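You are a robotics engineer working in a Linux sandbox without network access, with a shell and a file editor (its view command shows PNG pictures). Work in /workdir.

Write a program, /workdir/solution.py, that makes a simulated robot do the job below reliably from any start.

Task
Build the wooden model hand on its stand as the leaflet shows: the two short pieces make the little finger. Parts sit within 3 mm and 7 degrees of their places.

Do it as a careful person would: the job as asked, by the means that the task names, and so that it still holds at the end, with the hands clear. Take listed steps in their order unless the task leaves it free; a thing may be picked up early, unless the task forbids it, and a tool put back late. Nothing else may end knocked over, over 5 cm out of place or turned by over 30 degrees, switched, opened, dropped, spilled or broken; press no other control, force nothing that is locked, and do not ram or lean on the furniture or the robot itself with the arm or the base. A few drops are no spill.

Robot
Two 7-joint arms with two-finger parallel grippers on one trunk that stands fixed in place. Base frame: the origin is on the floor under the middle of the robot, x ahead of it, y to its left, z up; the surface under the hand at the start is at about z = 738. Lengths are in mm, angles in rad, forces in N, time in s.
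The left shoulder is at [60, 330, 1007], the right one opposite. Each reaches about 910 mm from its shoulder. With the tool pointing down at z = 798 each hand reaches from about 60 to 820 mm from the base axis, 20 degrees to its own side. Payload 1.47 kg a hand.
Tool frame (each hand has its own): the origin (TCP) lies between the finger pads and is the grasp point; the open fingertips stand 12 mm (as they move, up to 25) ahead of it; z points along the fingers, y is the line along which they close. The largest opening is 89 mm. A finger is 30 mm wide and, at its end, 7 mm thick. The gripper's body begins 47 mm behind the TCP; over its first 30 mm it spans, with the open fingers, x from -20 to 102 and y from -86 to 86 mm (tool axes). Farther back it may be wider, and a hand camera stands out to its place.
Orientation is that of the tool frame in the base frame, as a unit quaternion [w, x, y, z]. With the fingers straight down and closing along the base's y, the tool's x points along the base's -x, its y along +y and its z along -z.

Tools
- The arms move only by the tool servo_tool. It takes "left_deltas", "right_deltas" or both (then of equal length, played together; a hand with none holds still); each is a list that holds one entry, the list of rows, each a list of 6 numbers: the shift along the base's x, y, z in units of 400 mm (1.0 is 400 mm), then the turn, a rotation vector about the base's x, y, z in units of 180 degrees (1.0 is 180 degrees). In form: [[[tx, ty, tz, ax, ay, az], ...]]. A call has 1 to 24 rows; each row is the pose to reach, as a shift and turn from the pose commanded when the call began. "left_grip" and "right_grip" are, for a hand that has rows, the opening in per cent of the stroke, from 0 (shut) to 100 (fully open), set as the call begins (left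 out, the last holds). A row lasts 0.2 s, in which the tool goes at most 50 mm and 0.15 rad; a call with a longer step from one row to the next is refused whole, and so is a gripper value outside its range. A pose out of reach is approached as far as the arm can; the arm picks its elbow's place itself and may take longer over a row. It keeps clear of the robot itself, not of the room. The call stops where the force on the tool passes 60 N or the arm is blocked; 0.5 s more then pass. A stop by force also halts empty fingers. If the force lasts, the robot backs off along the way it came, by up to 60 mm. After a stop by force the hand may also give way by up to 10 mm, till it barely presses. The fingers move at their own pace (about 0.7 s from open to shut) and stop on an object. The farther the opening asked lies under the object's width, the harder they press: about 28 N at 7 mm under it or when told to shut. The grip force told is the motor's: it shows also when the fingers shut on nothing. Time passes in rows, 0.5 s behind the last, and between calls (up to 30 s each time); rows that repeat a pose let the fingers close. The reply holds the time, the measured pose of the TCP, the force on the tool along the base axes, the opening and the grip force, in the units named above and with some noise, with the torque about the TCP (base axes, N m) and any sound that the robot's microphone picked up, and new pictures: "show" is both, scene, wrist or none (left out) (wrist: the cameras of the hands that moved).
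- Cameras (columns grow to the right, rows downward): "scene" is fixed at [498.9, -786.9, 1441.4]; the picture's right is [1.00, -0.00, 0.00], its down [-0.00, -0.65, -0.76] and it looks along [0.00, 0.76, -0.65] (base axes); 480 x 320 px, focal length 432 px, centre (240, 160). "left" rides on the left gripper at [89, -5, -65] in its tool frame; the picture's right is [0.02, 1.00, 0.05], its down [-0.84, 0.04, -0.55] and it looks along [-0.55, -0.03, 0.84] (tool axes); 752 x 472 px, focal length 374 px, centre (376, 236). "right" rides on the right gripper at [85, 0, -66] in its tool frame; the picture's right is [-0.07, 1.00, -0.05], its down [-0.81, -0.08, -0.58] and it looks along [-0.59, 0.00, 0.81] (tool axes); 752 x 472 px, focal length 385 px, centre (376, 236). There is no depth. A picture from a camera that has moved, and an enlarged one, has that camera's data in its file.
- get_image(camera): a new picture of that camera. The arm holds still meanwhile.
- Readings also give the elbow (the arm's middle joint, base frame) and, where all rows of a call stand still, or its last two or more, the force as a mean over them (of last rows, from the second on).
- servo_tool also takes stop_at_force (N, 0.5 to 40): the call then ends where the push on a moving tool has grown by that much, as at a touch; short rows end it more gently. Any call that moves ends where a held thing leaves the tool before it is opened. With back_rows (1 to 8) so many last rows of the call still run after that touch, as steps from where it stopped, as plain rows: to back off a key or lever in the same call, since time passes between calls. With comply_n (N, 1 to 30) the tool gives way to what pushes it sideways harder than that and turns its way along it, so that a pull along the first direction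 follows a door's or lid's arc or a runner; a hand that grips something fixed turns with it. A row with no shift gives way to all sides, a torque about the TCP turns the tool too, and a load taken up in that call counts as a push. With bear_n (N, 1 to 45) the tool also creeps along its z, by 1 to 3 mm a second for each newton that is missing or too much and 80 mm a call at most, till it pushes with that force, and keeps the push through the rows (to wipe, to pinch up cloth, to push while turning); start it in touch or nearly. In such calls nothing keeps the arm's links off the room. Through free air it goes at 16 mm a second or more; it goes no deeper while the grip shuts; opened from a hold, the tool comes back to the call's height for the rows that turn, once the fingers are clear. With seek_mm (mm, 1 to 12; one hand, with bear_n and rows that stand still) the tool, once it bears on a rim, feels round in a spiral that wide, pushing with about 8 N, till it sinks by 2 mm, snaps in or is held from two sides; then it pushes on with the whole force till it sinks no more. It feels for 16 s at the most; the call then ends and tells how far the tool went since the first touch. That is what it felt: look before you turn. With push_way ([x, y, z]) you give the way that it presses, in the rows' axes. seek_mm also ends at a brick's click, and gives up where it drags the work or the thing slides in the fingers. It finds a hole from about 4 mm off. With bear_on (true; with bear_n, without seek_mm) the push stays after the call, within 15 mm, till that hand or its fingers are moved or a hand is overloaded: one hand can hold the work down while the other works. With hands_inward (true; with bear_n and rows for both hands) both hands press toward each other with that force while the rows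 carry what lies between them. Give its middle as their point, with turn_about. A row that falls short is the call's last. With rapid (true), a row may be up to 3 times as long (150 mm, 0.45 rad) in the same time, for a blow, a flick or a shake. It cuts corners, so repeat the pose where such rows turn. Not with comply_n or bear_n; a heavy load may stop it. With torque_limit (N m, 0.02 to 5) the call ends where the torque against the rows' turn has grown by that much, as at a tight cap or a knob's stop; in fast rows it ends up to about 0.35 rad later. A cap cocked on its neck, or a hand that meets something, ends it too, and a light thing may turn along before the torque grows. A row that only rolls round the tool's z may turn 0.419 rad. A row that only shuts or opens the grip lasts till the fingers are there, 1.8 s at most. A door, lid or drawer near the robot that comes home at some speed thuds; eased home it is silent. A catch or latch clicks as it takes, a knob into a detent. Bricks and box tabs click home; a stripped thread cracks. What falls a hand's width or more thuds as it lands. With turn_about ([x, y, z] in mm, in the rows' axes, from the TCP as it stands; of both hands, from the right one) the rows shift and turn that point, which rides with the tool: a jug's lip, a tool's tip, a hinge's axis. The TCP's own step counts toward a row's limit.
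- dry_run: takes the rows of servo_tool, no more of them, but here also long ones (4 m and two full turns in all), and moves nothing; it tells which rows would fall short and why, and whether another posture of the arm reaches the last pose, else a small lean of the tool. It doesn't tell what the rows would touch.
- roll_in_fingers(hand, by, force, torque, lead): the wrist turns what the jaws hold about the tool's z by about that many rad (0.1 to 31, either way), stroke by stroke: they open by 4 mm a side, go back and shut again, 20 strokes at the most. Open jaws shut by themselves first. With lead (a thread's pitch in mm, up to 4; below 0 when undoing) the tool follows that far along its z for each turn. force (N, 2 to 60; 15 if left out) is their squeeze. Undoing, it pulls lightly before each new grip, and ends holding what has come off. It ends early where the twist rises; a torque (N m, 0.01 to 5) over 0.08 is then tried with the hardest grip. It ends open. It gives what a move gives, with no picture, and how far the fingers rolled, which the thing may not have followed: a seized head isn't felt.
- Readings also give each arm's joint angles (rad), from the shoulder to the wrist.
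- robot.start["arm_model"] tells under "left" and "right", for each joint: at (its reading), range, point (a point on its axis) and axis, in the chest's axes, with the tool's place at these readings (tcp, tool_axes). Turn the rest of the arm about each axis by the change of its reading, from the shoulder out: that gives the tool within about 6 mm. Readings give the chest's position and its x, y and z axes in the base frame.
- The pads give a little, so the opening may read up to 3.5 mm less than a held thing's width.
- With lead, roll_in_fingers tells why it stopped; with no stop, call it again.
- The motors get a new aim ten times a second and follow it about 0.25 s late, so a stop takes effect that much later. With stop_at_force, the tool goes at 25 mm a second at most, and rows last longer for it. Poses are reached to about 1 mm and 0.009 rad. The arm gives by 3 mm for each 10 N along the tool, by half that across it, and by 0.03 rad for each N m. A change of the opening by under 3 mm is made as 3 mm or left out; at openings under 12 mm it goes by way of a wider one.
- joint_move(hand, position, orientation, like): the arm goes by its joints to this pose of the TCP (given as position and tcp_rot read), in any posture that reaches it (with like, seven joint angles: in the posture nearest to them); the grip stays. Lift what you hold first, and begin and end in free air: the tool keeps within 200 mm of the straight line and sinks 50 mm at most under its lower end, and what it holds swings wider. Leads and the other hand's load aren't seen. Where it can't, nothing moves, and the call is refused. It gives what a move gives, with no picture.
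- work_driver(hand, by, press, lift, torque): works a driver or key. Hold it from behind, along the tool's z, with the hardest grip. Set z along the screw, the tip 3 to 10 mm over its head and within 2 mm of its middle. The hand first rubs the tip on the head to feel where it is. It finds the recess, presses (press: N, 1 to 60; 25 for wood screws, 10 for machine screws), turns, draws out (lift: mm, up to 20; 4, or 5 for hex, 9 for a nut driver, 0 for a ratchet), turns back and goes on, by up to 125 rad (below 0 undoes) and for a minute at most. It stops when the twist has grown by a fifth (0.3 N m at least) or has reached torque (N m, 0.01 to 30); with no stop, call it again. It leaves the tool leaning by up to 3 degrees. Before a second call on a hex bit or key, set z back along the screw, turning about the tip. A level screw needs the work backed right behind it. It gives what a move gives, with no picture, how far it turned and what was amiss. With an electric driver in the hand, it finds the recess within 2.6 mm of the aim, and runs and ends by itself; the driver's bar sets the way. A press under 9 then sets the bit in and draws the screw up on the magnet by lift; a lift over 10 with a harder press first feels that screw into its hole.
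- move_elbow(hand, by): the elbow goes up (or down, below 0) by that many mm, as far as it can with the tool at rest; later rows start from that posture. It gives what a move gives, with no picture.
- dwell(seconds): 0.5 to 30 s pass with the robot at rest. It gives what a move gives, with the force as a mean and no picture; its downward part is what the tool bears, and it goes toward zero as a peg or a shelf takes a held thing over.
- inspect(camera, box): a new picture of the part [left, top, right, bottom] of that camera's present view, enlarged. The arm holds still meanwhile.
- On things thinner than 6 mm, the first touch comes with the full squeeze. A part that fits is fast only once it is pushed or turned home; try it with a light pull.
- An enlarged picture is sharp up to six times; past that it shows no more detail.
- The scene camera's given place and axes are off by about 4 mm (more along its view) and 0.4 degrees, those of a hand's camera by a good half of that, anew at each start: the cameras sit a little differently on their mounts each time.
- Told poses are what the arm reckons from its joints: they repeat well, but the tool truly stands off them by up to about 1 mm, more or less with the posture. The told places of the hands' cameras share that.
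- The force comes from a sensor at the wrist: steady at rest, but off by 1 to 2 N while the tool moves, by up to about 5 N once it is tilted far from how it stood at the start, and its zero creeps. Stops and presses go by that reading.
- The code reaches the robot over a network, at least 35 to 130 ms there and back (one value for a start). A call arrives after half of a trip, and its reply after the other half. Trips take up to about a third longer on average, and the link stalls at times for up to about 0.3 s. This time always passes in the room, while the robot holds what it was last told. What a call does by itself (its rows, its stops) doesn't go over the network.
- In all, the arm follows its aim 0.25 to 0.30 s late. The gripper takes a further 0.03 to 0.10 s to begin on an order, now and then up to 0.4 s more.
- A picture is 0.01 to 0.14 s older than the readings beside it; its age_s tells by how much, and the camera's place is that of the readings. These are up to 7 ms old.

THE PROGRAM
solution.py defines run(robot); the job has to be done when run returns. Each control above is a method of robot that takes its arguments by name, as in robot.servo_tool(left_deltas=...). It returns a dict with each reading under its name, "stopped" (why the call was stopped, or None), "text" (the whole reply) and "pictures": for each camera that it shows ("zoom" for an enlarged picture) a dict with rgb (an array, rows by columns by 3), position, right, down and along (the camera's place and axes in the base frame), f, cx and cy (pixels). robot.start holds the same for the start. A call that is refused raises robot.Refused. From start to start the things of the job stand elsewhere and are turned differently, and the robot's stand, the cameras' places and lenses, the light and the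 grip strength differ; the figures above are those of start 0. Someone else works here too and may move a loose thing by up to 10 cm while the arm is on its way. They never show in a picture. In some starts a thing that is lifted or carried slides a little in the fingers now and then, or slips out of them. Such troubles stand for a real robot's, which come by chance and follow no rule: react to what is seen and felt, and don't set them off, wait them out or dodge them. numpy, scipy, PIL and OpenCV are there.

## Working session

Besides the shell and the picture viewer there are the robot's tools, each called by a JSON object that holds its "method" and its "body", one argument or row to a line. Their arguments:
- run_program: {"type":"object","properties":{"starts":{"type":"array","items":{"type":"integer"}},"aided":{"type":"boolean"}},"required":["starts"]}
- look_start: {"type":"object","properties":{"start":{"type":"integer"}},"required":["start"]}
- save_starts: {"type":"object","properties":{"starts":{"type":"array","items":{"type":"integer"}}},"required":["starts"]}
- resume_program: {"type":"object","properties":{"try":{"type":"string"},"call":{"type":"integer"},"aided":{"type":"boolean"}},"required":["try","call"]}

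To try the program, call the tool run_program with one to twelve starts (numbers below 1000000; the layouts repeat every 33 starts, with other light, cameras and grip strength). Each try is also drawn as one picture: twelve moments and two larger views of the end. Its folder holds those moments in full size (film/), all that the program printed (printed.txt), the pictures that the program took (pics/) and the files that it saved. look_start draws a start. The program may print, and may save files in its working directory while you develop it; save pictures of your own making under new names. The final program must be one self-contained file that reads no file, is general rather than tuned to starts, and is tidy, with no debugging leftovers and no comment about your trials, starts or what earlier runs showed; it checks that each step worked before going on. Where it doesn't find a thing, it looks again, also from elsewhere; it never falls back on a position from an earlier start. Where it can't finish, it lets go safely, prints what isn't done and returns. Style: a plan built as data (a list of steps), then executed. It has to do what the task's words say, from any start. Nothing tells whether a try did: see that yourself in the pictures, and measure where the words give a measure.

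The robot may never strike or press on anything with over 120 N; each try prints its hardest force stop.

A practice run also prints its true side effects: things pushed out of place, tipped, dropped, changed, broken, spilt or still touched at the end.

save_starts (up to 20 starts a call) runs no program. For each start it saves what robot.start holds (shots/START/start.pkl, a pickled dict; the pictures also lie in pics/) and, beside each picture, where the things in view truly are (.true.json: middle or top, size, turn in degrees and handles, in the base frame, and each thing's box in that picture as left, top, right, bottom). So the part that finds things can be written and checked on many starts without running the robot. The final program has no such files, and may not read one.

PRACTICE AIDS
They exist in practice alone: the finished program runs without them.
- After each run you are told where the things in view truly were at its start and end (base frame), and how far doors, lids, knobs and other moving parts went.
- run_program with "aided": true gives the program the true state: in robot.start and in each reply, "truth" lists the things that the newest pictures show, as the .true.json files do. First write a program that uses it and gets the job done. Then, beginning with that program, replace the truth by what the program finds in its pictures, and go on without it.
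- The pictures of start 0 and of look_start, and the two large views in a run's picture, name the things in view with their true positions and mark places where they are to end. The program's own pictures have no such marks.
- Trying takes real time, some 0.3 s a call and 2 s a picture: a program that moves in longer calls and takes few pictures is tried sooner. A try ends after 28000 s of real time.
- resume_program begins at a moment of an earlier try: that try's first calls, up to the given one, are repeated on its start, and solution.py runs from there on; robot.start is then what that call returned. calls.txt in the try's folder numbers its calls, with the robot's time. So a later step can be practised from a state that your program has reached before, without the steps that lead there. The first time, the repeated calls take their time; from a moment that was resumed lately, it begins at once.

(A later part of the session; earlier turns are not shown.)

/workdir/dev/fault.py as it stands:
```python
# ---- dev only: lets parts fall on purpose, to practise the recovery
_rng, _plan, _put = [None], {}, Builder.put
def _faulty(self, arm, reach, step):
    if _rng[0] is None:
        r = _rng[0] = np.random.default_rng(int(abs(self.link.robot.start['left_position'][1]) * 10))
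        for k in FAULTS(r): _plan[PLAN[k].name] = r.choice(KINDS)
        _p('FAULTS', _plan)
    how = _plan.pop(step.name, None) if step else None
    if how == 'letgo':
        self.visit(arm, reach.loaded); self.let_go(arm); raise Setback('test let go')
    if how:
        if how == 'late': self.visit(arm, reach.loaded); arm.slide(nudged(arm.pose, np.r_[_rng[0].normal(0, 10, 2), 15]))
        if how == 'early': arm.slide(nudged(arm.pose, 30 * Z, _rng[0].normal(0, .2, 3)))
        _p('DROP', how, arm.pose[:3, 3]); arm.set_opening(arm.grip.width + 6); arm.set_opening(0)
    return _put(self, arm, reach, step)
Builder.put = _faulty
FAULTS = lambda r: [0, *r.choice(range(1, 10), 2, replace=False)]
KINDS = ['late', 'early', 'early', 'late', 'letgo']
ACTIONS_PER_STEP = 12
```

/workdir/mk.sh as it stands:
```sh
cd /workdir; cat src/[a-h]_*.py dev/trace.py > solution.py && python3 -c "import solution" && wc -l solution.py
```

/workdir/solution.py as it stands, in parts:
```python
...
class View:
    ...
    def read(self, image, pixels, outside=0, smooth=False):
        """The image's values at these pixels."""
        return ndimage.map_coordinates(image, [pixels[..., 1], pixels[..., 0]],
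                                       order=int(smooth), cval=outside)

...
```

View /workdir/dev/sheet.png

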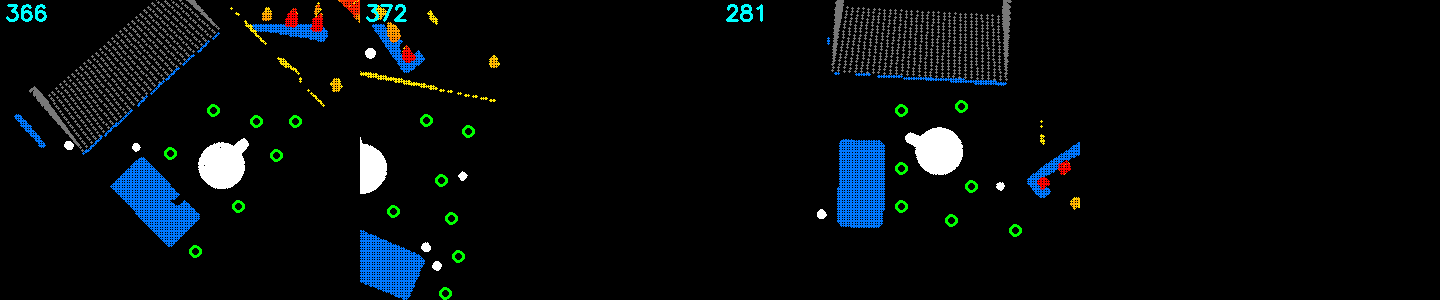

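```bash
cd /workdir && sh mk.sh && rm -rf src_v7 && cp -r src src_v7 && cat dev/fault.py >> solution.py && cat >> solution.py <<'E'
KINDS = ['late', 'early', 'early']
FAULTS = lambda r: list(r.choice(range(1, 10), 2, replace=False))
ACTIONS_PER_STEP = 20
E
python3 -c "import solution"
```

```text
2217 solution.py
```

{"method": "run_program", "body": {
  "starts": [401,404,410,412,414,418,423,424]
}}

```text
start 401: the program ran to its end; ended at 1635 s after 912 calls; force stops 0; side effects: none; picture: runs/031_start401/film.png
truly, at the start (base frame, mm): wrist stand middle [769.0, 13.0, 769.0], turned -52.0 degrees; wooden palm middle [614.0, -112.0, 786.0], turned 153.0 degrees; long finger joint middle [503.0, 190.0, 762.0], turned -150.0 degrees; long fingertip middle [440.0, 126.0, 763.0], turned -80.0 degrees; long finger joint middle [676.0, -28.0, 762.0], turned -23.0 degrees; long fingertip middle [570.0, 276.0, 763.0], turned -29.0 degrees; long finger joint middle [666.0, 222.0, 762.0], turned 49.0 degrees; long fingertip middle [753.0, 147.0, 763.0], turned 144.0 degrees; short finger joint middle [585.0, 170.0, 768.0], turned -123.0 degrees; short fingertip middle [611.0, 297.0, 756.0], turned -100.0 degrees; thick thumb middle [669.0, -179.0, 766.0], turned 14.0 degrees; peg board middle [549.0, 100.0, 748.0], turned -51.0 degrees
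truly, at the end (base frame, mm): wrist stand middle [769.0, 13.0, 769.0], turned -52.0 degrees; wooden palm middle [774.0, 8.0, 831.0], turned 128.0 degrees; long finger joint middle [776.0, 5.0, 890.0], turned -143.0 degrees; long fingertip middle [440.0, 126.0, 763.0], turned -80.0 degrees; long finger joint middle [775.0, -354.0, 747.0], turned -66.0 degrees; long fingertip middle [570.0, 276.0, 763.0], turned -29.0 degrees; long finger joint middle [789.0, -12.0, 885.0], turned 42.0 degrees; long fingertip middle [753.0, 147.0, 763.0], turned 144.0 degrees; short finger joint middle [585.0, 170.0, 768.0], turned -123.0 degrees; short fingertip middle [611.0, 297.0, 756.0], turned -100.0 degrees; thick thumb middle [810.0, -39.0, 842.0], turned 12.0 degrees; door lever middle [618.0, 753.0, 1019.0], turned to -0.0 degrees (shut 0.0, open 40.0)
truly, parts that move: door lever turns from 0 (shut) to 40 (open) degrees: -0 at the start, -0 to -0 on the way, -0 at the end; light switch rocker turns from -7 (shut) to 7 (open) degrees: 7 at the start, 7 to 7 on the way, 7 at the end

start 404: the program ran to its end; ended at 786 s after 523 calls; force stops 0; side effects: none; picture: runs/031_start404/film.png
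truly, at the start (base frame, mm): wrist stand middle [660.0, -107.0, 774.0], turned -62.0 degrees; wooden palm middle [756.0, -295.0, 790.0], turned 5.0 degrees; long finger joint middle [506.0, -30.0, 767.0], turned 146.0 degrees; long fingertip middle [538.0, -108.0, 768.0], turned -131.0 degrees; long finger joint middle [440.0, -141.0, 767.0], turned -160.0 degrees; long fingertip middle [600.0, -180.0, 768.0], turned 32.0 degrees; long finger joint middle [514.0, 69.0, 778.0], turned -161.0 degrees; long fingertip middle [520.0, 140.0, 768.0], turned 106.0 degrees; short finger joint middle [578.0, 175.0, 762.0], turned 87.0 degrees; short fingertip middle [552.0, -289.0, 762.0], turned 166.0 degrees; thick thumb middle [607.0, -234.0, 771.0], turned 155.0 degrees; peg board middle [448.0, 22.0, 754.0], turned -46.0 degrees; peep sight middle [700.0, -444.0, 766.0], turned 22.0 degrees; leaflet middle [809.0, 134.0, 876.0], turned -54.0 degrees; grooved post middle [796.0, -406.0, 828.0], turned -35.0 degrees; grooved post middle [832.0, -355.0, 828.0], turned -35.0 degrees
truly, at the end (base frame, mm): wrist stand middle [660.0, -107.0, 774.0], turned -62.0 degrees; wooden palm middle [657.0, -101.0, 833.0], turned -61.0 degrees; long finger joint middle [665.0, -116.0, 885.0], turned 40.0 degrees; long fingertip middle [666.0, -116.0, 918.0], turned 94.0 degrees; long finger joint middle [645.0, -80.0, 884.0], turned -176.0 degrees; long fingertip middle [655.0, -98.0, 922.0], turned -163.0 degrees; long finger joint middle [655.0, -98.0, 888.0], turned 92.0 degrees; long fingertip middle [645.0, -80.0, 918.0], turned 31.0 degrees; short finger joint middle [675.0, -134.0, 873.0], turned 178.0 degrees; short fingertip middle [675.0, -134.0, 895.0], turned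 105.0 degrees; thick thumb middle [629.0, -52.0, 843.0], turned -124.0 degrees; door lever middle [664.0, 654.0, 1026.0], turned to -0.0 degrees (shut 0.0, open 40.0); peep sight middle [700.0, -444.0, 766.0], turned 22.0 degrees
truly, parts that move: door lever turns from 0 (shut) to 40 (open) degrees: -0 at the start, -0 to -0 on the way, -0 at the end

start 410: the program ran to its end; ended at 1686 s after 934 calls; force stops 0; side effects: mh low2 on the floor; picture: runs/031_start410/film.png
truly, at the start (base frame, mm): wrist stand middle [602.0, -104.0, 778.0], turned -65.0 degrees; wooden palm middle [531.0, -272.0, 795.0], turned 2.0 degrees; long finger joint middle [392.0, 8.0, 770.0], turned -159.0 degrees; long fingertip middle [450.0, -155.0, 771.0], turned -20.0 degrees; long finger joint middle [703.0, -178.0, 770.0], turned 9.0 degrees; long fingertip middle [436.0, 41.0, 771.0], turned -13.0 degrees; long finger joint middle [343.0, -5.0, 770.0], turned 68.0 degrees; long fingertip middle [500.0, -102.0, 771.0], turned -18.0 degrees; short finger joint middle [699.0, -254.0, 763.0], turned 117.0 degrees; short fingertip middle [642.0, -364.0, 764.0], turned 22.0 degrees; thick thumb middle [553.0, -29.0, 787.0], turned -162.0 degrees; peg board middle [527.0, 7.0, 755.0], turned -56.0 degrees; grooved post middle [727.0, -427.0, 827.0], turned -95.0 degrees; grooved post middle [789.0, -433.0, 827.0], turned -95.0 degrees
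truly, at the end (base frame, mm): wrist stand middle [602.0, -104.0, 778.0], turned -65.0 degrees; wooden palm middle [598.0, -97.0, 844.0], turned -65.0 degrees; long finger joint middle [587.0, -72.0, 902.0], turned -179.0 degrees; long fingertip middle [450.0, -155.0, 771.0], turned -20.0 degrees; long finger joint middle [597.0, -94.0, 907.0], turned -87.0 degrees; long fingertip middle [436.0, 41.0, 771.0], turned -13.0 degrees; long fingertip middle [500.0, -102.0, 771.0], turned -18.0 degrees; short finger joint middle [699.0, -254.0, 763.0], turned 117.0 degrees; short fingertip middle [642.0, -364.0, 764.0], turned 22.0 degrees; thick thumb middle [572.0, -39.0, 856.0], turned -178.0 degrees; door lever middle [717.0, 604.0, 1025.0], turned to -0.0 degrees (shut 0.0, open 40.0); grooved post middle [727.0, -427.0, 827.0], turned -95.0 degrees
truly, parts that move: door lever turns from 0 (shut) to 40 (open) degrees: -0 at the start, -0 to -0 on the way, -0 at the end; light switch rocker turns from -7 (shut) to 7 (open) degrees: 7 at the start, 7 to 7 on the way, 7 at the end

start 412: the program ran to its end; ended at 1070 s after 628 calls; force stops 0; side effects: none; picture: runs/031_start412/film.png
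truly, at the start (base frame, mm): wrist stand middle [710.0, 64.0, 775.0], turned 67.0 degrees; wooden palm middle [862.0, -56.0, 790.0], turned 37.0 degrees; long finger joint middle [481.0, 149.0, 779.0], turned -98.0 degrees; long fingertip middle [498.0, -31.0, 769.0], turned -5.0 degrees; long finger joint middle [580.0, 118.0, 768.0], turned 6.0 degrees; long fingertip middle [445.0, 42.0, 769.0], turned -164.0 degrees; long finger joint middle [656.0, 226.0, 768.0], turned 98.0 degrees; long fingertip middle [568.0, -84.0, 769.0], turned 126.0 degrees; short finger joint middle [616.0, 93.0, 762.0], turned 76.0 degrees; short fingertip middle [462.0, 233.0, 762.0], turned 174.0 degrees; thick thumb middle [661.0, -50.0, 772.0], turned 48.0 degrees; peg board middle [524.0, 171.0, 754.0], turned -23.0 degrees; leaflet middle [767.0, 339.0, 871.0], turned -31.0 degrees
truly, at the end (base frame, mm): wrist stand middle [710.0, 64.0, 775.0], turned 67.0 degrees; wooden palm middle [713.0, 70.0, 834.0], turned -113.0 degrees; long finger joint middle [714.0, 73.0, 890.0], turned -44.0 degrees; long fingertip middle [498.0, -31.0, 769.0], turned -5.0 degrees; long finger joint middle [707.0, 53.0, 887.0], turned -16.0 degrees; long fingertip middle [445.0, 42.0, 769.0], turned -164.0 degrees; long finger joint middle [723.0, 92.0, 886.0], turned 45.0 degrees; long fingertip middle [568.0, -84.0, 769.0], turned 126.0 degrees; short finger joint middle [881.0, -60.0, 753.0], turned 55.0 degrees; short fingertip middle [462.0, 233.0, 762.0], turned 174.0 degrees; thick thumb middle [735.0, 123.0, 845.0], turned 108.0 degrees; door lever middle [440.0, 773.0, 1026.0], turned to -0.0 degrees (shut 0.0, open 40.0); light switch rocker middle [774.0, 529.0, 1198.0], turned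 to 7.0 degrees (shut -7.0, open 7.0); leaflet middle [767.0, 339.0, 871.0], turned -31.0 degrees
truly, parts that move: door lever turns from 0 (shut) to 40 (open) degrees: -0 at the start, -0 to -0 on the way, -0 at the end; light switch rocker turns from -7 (shut) to 7 (open) degrees: 7 at the start, 7 to 7 on the way, 7 at the end

start 414: the program ran to its end; ended at 1748 s after 885 calls; force stops 0; side effects: none; picture: runs/031_start414/film.png
truly, at the start (base frame, mm): wrist stand middle [516.0, -198.0, 765.0], turned -163.0 degrees; wooden palm middle [651.0, -295.0, 780.0], turned 174.0 degrees; long finger joint middle [325.0, -12.0, 757.0], turned -136.0 degrees; long fingertip middle [552.0, 217.0, 758.0], turned 87.0 degrees; long finger joint middle [387.0, -125.0, 757.0], turned -75.0 degrees; long fingertip middle [365.0, -83.0, 758.0], turned -46.0 degrees; long finger joint middle [316.0, 91.0, 757.0], turned -65.0 degrees; long fingertip middle [276.0, 49.0, 758.0], turned -24.0 degrees; short finger joint middle [497.0, -18.0, 752.0], turned -176.0 degrees; short fingertip middle [455.0, -243.0, 752.0], turned 96.0 degrees; thick thumb middle [671.0, -72.0, 762.0], turned 28.0 degrees; grooved post middle [632.0, -371.0, 817.0], turned -101.0 degrees; peg board middle [465.0, 70.0, 744.0], turned -66.0 degrees; grooved post middle [693.0, -382.0, 817.0], turned -101.0 degrees; post holder middle [693.0, -382.0, 745.0], turned -101.0 degrees; peep sight middle [693.0, -450.0, 758.0], turned -71.0 degrees
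truly, at the end (base frame, mm): wrist stand middle [516.0, -198.0, 765.0], turned -163.0 degrees; wooden palm middle [509.0, -199.0, 825.0], turned 18.0 degrees; long finger joint middle [526.0, -194.0, 878.0], turned -164.0 degrees; long fingertip middle [526.0, -194.0, 912.0], turned 59.0 degrees; long finger joint middle [506.0, -200.0, 882.0], turned -88.0 degrees; long fingertip middle [486.0, -206.0, 911.0], turned -74.0 degrees; long finger joint middle [486.0, -207.0, 877.0], turned -107.0 degrees; long fingertip middle [506.0, -200.0, 916.0], turned -56.0 degrees; short finger joint middle [546.0, -188.0, 866.0], turned 173.0 degrees; short fingertip middle [657.0, -168.0, 741.0], turned -158.0 degrees; thick thumb middle [455.0, -217.0, 836.0], turned 142.0 degrees; grooved post middle [632.0, -371.0, 817.0], turned -101.0 degrees; grooved post middle [693.0, -382.0, 817.0], turned -101.0 degrees; peep sight middle [693.0, -450.0, 758.0], turned -71.0 degrees
truly, parts that move: light switch rocker turns from -7 (shut) to 7 (open) degrees: 7 at the start, 7 to 7 on the way, 7 at the end

start 418: the program ran to its end; ended at 1622 s after 903 calls; force stops 0; side effects: mh low2 on the floor; picture: runs/031_start418/film.png
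truly, at the start (base frame, mm): wrist stand middle [650.0, 63.0, 776.0], turned -8.0 degrees; wooden palm middle [783.0, -6.0, 794.0], turned 106.0 degrees; long finger joint middle [468.0, -23.0, 768.0], turned -123.0 degrees; long fingertip middle [531.0, -38.0, 769.0], turned 70.0 degrees; long finger joint middle [509.0, 62.0, 768.0], turned 51.0 degrees; long fingertip middle [600.0, -99.0, 769.0], turned -128.0 degrees; long finger joint middle [407.0, -3.0, 768.0], turned -65.0 degrees; long fingertip middle [680.0, -64.0, 769.0], turned 135.0 degrees; short finger joint middle [653.0, -115.0, 762.0], turned -81.0 degrees; short fingertip middle [387.0, 91.0, 762.0], turned -44.0 degrees; thick thumb middle [539.0, -108.0, 773.0], turned 59.0 degrees; peg board middle [497.0, 205.0, 753.0], turned -50.0 degrees; leaflet middle [842.0, 215.0, 883.0], turned -52.0 degrees
truly, at the end (base frame, mm): wrist stand middle [650.0, 63.0, 776.0], turned -8.0 degrees; wooden palm middle [658.0, 62.0, 842.0], turned 171.0 degrees; long finger joint middle [661.0, 61.0, 905.0], turned -87.0 degrees; long fingertip middle [531.0, -38.0, 769.0], turned 70.0 degrees; long finger joint middle [684.0, 58.0, 900.0], turned 37.0 degrees; long fingertip middle [600.0, -99.0, 769.0], turned -128.0 degrees; long finger joint middle [141.0, -260.0, 13.0], turned -49.0 degrees; long fingertip middle [680.0, -64.0, 769.0], turned 135.0 degrees; short finger joint middle [653.0, -115.0, 762.0], turned -81.0 degrees; short fingertip middle [387.0, 91.0, 762.0], turned -44.0 degrees; thick thumb middle [720.0, 51.0, 854.0], turned 68.0 degrees; door lever middle [569.0, 782.0, 1024.0], turned to -0.0 degrees (shut 0.0, open 40.0); peg board middle [497.0, 205.0, 753.0], turned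 -50.0 degrees
truly, parts that move: door lever turns from 0 (shut) to 40 (open) degrees: -0 at the start, -0 to -0 on the way, -0 at the end

start 423: the program ran to its end; ended at 723 s after 489 calls; force stops 0; side effects: none; picture: runs/031_start423/film.png
truly, at the start (base frame, mm): wrist stand middle [575.0, 240.0, 780.0], turned -40.0 degrees; wooden palm middle [720.0, 61.0, 797.0], turned -125.0 degrees; long finger joint middle [405.0, 447.0, 773.0], turned 17.0 degrees; long fingertip middle [682.0, 152.0, 774.0], turned -162.0 degrees; long finger joint middle [470.0, 172.0, 773.0], turned -49.0 degrees; long fingertip middle [330.0, 231.0, 774.0], turned -103.0 degrees; long finger joint middle [387.0, 249.0, 785.0], turned 156.0 degrees; long fingertip middle [614.0, 68.0, 774.0], turned -58.0 degrees; short finger joint middle [539.0, 350.0, 767.0], turned 87.0 degrees; short fingertip middle [303.0, 279.0, 767.0], turned -167.0 degrees; thick thumb middle [485.0, 139.0, 777.0], turned -24.0 degrees; peg board middle [434.0, 327.0, 758.0], turned -32.0 degrees; leaflet middle [743.0, 462.0, 883.0], turned -29.0 degrees
truly, at the end (base frame, mm): wrist stand middle [575.0, 240.0, 780.0], turned -40.0 degrees; wooden palm middle [569.0, 244.0, 845.0], turned -40.0 degrees; long finger joint middle [584.0, 232.0, 901.0], turned -49.0 degrees; long fingertip middle [566.0, 246.0, 942.0], turned 143.0 degrees; long finger joint middle [566.0, 247.0, 905.0], turned -76.0 degrees; long fingertip middle [584.0, 232.0, 938.0], turned 110.0 degrees; long finger joint middle [549.0, 261.0, 900.0], turned 177.0 degrees; long fingertip middle [549.0, 261.0, 937.0], turned -52.0 degrees; short finger joint middle [601.0, 218.0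, 889.0], turned 106.0 degrees; short fingertip middle [601.0, 218.0, 913.0], turned -12.0 degrees; thick thumb middle [522.0, 284.0, 856.0], turned -13.0 degrees; peg board middle [434.0, 327.0, 758.0], turned -32.0 degrees; light switch rocker middle [690.0, 701.0, 1201.0], turned to 7.0 degrees (shut -7.0, open 7.0); leaflet middle [743.0, 462.0, 883.0], turned -29.0 degrees
truly, parts that move: light switch rocker turns from -7 (shut) to 7 (open) degrees: 7 at the start, 7 to 7 on the way, 7 at the end; door lever turns from 0 (shut) to 40 (open) degrees: -0 at the start, -0 to -0 on the way, -0 at the end

start 424: the program ran to its end; ended at 1686 s after 913 calls; force stops 0; side effects: none; picture: runs/031_start424/film.png
truly, at the start (base frame, mm): wrist stand middle [716.0, -100.0, 771.0], turned 77.0 degrees; wooden palm middle [717.0, -372.0, 787.0], turned 86.0 degrees; long finger joint middle [624.0, -279.0, 764.0], turned -159.0 degrees; long fingertip middle [572.0, -101.0, 765.0], turned 139.0 degrees; long finger joint middle [444.0, -84.0, 764.0], turned -21.0 degrees; long fingertip middle [598.0, 174.0, 765.0], turned -6.0 degrees; long finger joint middle [745.0, -214.0, 764.0], turned -126.0 degrees; long fingertip middle [628.0, 117.0, 765.0], turned 24.0 degrees; short finger joint middle [693.0, -308.0, 758.0], turned 174.0 degrees; short fingertip middle [501.0, -72.0, 770.0], turned -165.0 degrees; thick thumb middle [584.0, -187.0, 768.0], turned 51.0 degrees; peg board middle [539.0, 15.0, 750.0], turned -52.0 degrees
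truly, at the end (base frame, mm): wrist stand middle [716.0, -100.0, 771.0], turned 77.0 degrees; wooden palm middle [717.0, -93.0, 831.0], turned -103.0 degrees; long finger joint middle [567.0, -341.0, 749.0], turned 132.0 degrees; long fingertip middle [572.0, -101.0, 765.0], turned 139.0 degrees; long finger joint middle [723.0, -69.0, 883.0], turned -39.0 degrees; long fingertip middle [598.0, 174.0, 765.0], turned -6.0 degrees; long finger joint middle [718.0, -90.0, 888.0], turned -56.0 degrees; long fingertip middle [628.0, 117.0, 765.0], turned 24.0 degrees; short finger joint middle [693.0, -308.0, 758.0], turned 174.0 degrees; short fingertip middle [501.0, -72.0, 770.0], turned -165.0 degrees; thick thumb middle [730.0, -36.0, 842.0], turned 39.0 degrees; door lever middle [650.0, 640.0, 1022.0], turned to -0.0 degrees (shut 0.0, open 40.0); door middle [453.0, 851.0, 1000.0], turned to 0.0 degrees (shut 0.0, open 100.0)
truly, parts that move: door lever turns from 0 (shut) to 40 (open) degrees: -0 at the start, -0 to -0 on the way, -0 at the end; door turns from 0 (shut) to 100 (open) degrees: 0 at the start, 0 to 0 on the way, 0 at the end
```

```bash
cd /workdir && python3 dev/sum.py 31 | grep "==" | cut -c1-200; for d in runs/031_*; do echo $d; grep -v "^\[\|^     \|^$" $d/printed.txt | cut -c1-100; done
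```

```text
== 031_start401 [912 t1634 c459] END Not done: ring finger's joint, little finger's joint, index  | surveys 12 merit 1.21 id 0.82@98 pick 0.00@0 held 0.64@255 base 0.69@107 sits 0.03@201 rests 0 watch
== 031_start404 [522 t786 c198] END The hand is built. | surveys 3 merit 1.27 id 0.84@319 pick 0.00@0 held 0.46@502 base 0.69@443 sits 0.02@272 rests 1 watch 6
== 031_start410 [934 t1686 c540] END Not done: ring finger's joint, little finger's joint, index  | surveys 12 merit 1.26 id 0.85@115 pick 0.00@0 held 0.72@67 base 0.75@246 sits 0.02@560 rests 0 watch
== 031_start412 [626 t1065 c294] END Not done: little finger's joint, index finger's tip, middle  | surveys 11 merit 1.17 id 0.92@87 pick 0.00@0 held 0.64@259 base 0.78@176 sits 0.05@155 rests 1 watch
== 031_start414 [885 t1748 c694] END Not done: little finger's tip | surveys 11 merit 1.09 id 0.65@86 pick 0.00@0 held 0.60@447 base 0.51@336 sits 0.00@162 rests 1 watch 19
== 031_start418 [903 t1622 c513] END Not done: ring finger's joint, little finger's joint, index  | surveys 12 merit 1.34 id 0.83@94 pick 0.00@0 held 0.65@112 base 0.79@78 sits 0.04@429 rests 0 watch 
== 031_start423 [489 t723 c157] END The hand is built. | surveys 3 merit 1.25 id 0.82@460 pick 0.00@0 held 0.65@353 base 0.82@65 sits 0.06@161 rests 1 watch 4
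== 031_start424 [913 t1686 c536] END Not done: ring finger's joint, little finger's joint, index  | surveys 12 merit 1.31 id 0.88@60 pick 0.00@0 held 0.65@239 base 0.78@74 sits 0.08@192 rests 0 watch 
runs/031_start401
middle finger's joint: the long joint is no longer in the fingers
ring finger's joint: no long joint is in sight
ring finger's joint: no long joint is in sight
ring finger's joint: no long joint is in sight
ring finger's joint: no long joint is in sight
ring finger's joint: no long joint is in sight
ring finger's joint: no long joint is in sight
ring finger's joint: no long joint is in sight
ring finger's joint: no long joint is in sight
ring finger's joint: no long joint is in sight
ring finger's joint: no long joint is in sight
Not done: ring finger's joint, little finger's joint, index finger's tip, middle finger's tip, ring 
runs/031_start404
little finger's joint: the short joint is no longer in the fingers
middle finger's tip: the long tip is no longer in the fingers
The hand is built.
runs/031_start410
index finger's joint: the long joint is no longer in the fingers
ring finger's joint: no long joint is in sight
ring finger's joint: no long joint is in sight
ring finger's joint: no long joint is in sight
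ring finger's joint: no long joint is in sight
ring finger's joint: no long joint is in sight
ring finger's joint: no long joint is in sight
ring finger's joint: no long joint is in sight
ring finger's joint: no long joint is in sight
ring finger's joint: no long joint is in sight
ring finger's joint: no long joint is in sight
Not done: ring finger's joint, little finger's joint, index finger's tip, middle finger's tip, ring 
runs/031_start412
thumb: the thumb is no longer in the fingers
little finger's joint: the short joint is no longer in the fingers
little finger's joint: no grip on the short joint is in reach
little finger's joint: no grip on the short joint is in reach
little finger's joint: no grip on the short joint is in reach
little finger's joint: no grip on the short joint is in reach
little finger's joint: no grip on the short joint is in reach
little finger's joint: no grip on the short joint is in reach
little finger's joint: no grip on the short joint is in reach
little finger's joint: no grip on the short joint is in reach
little finger's joint: no grip on the short joint is in reach
Not done: little finger's joint, index finger's tip, middle finger's tip, ring finger's tip, little 
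runs/031_start414
thumb: the thumb is no longer in the fingers
ring finger's joint: the short tip is no longer where it was
little finger's tip: the short tip is no longer in the fingers
little finger's tip: the short tip had to be pushed into the open
little finger's tip: the short tip had to be pushed into the open
little finger's tip: no grip on the short tip is in reach
little finger's tip: the short tip had to be pushed into the open
little finger's tip: no grip on the short tip is in reach
little finger's tip: the short tip had to be pushed into the open
little finger's tip: no grip on the short tip is in reach
little finger's tip: the short tip had to be pushed into the open
Not done: little finger's tip
runs/031_start418
middle finger's joint: the long joint is no longer in the fingers
ring finger's joint: no long joint is in sight
ring finger's joint: no long joint is in sight
ring finger's joint: no long joint is in sight
ring finger's joint: no long joint is in sight
ring finger's joint: no long joint is in sight
ring finger's joint: no long joint is in sight
ring finger's joint: no long joint is in sight
ring finger's joint: no long joint is in sight
ring finger's joint: no long joint is in sight
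ring finger's joint: no long joint is in sight
Not done: ring finger's joint, little finger's joint, index finger's tip, middle finger's tip, ring 
runs/031_start423
index finger's joint: the long joint is no longer in the fingers
ring finger's joint: the long joint is no longer in the fingers
The hand is built.
runs/031_start424
middle finger's joint: the long joint is no longer in the fingers
ring finger's joint: no long joint is in sight
ring finger's joint: no long joint is in sight
ring finger's joint: no long joint is in sight
ring finger's joint: no long joint is in sight
ring finger's joint: no long joint is in sight
ring finger's joint: no long joint is in sight
ring finger's joint: no long joint is in sight
ring finger's joint: no long joint is in sight
ring finger's joint: no long joint is in sight
ring finger's joint: no long joint is in sight
Not done: ring finger's joint, little finger's joint, index finger's tip, middle finger's tip, ring 
```

```bash
cd /workdir && ls && wc -l src/*.py && cat src/[a-h]_*.py > solution.py && python -c "import ast;ast.parse(open('solution.py').read())" && ls runs 2>/dev/null | tail -20
```

```text
dev
mk.sh
pics
runs
shots
solution.py
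src
src_v1
src_v2
src_v3
src_v4
src_v5
src_v6
src_v7
start0
    84 src/a_geometry.py
   219 src/b_shapes.py
   260 src/c_vision.py
   211 src/d_arms.py
   365 src/e_survey.py
   247 src/f_planning.py
   282 src/g_bench.py
   474 src/h_builder.py
  2142 total
029_start384
029_start385
030_start386
030_start387
030_start388
030_start389
030_start390
030_start391
030_start392
030_start393
030_start394
030_start395
031_start401
031_start404
031_start410
031_start412
031_start414
031_start418
031_start423
031_start424
```

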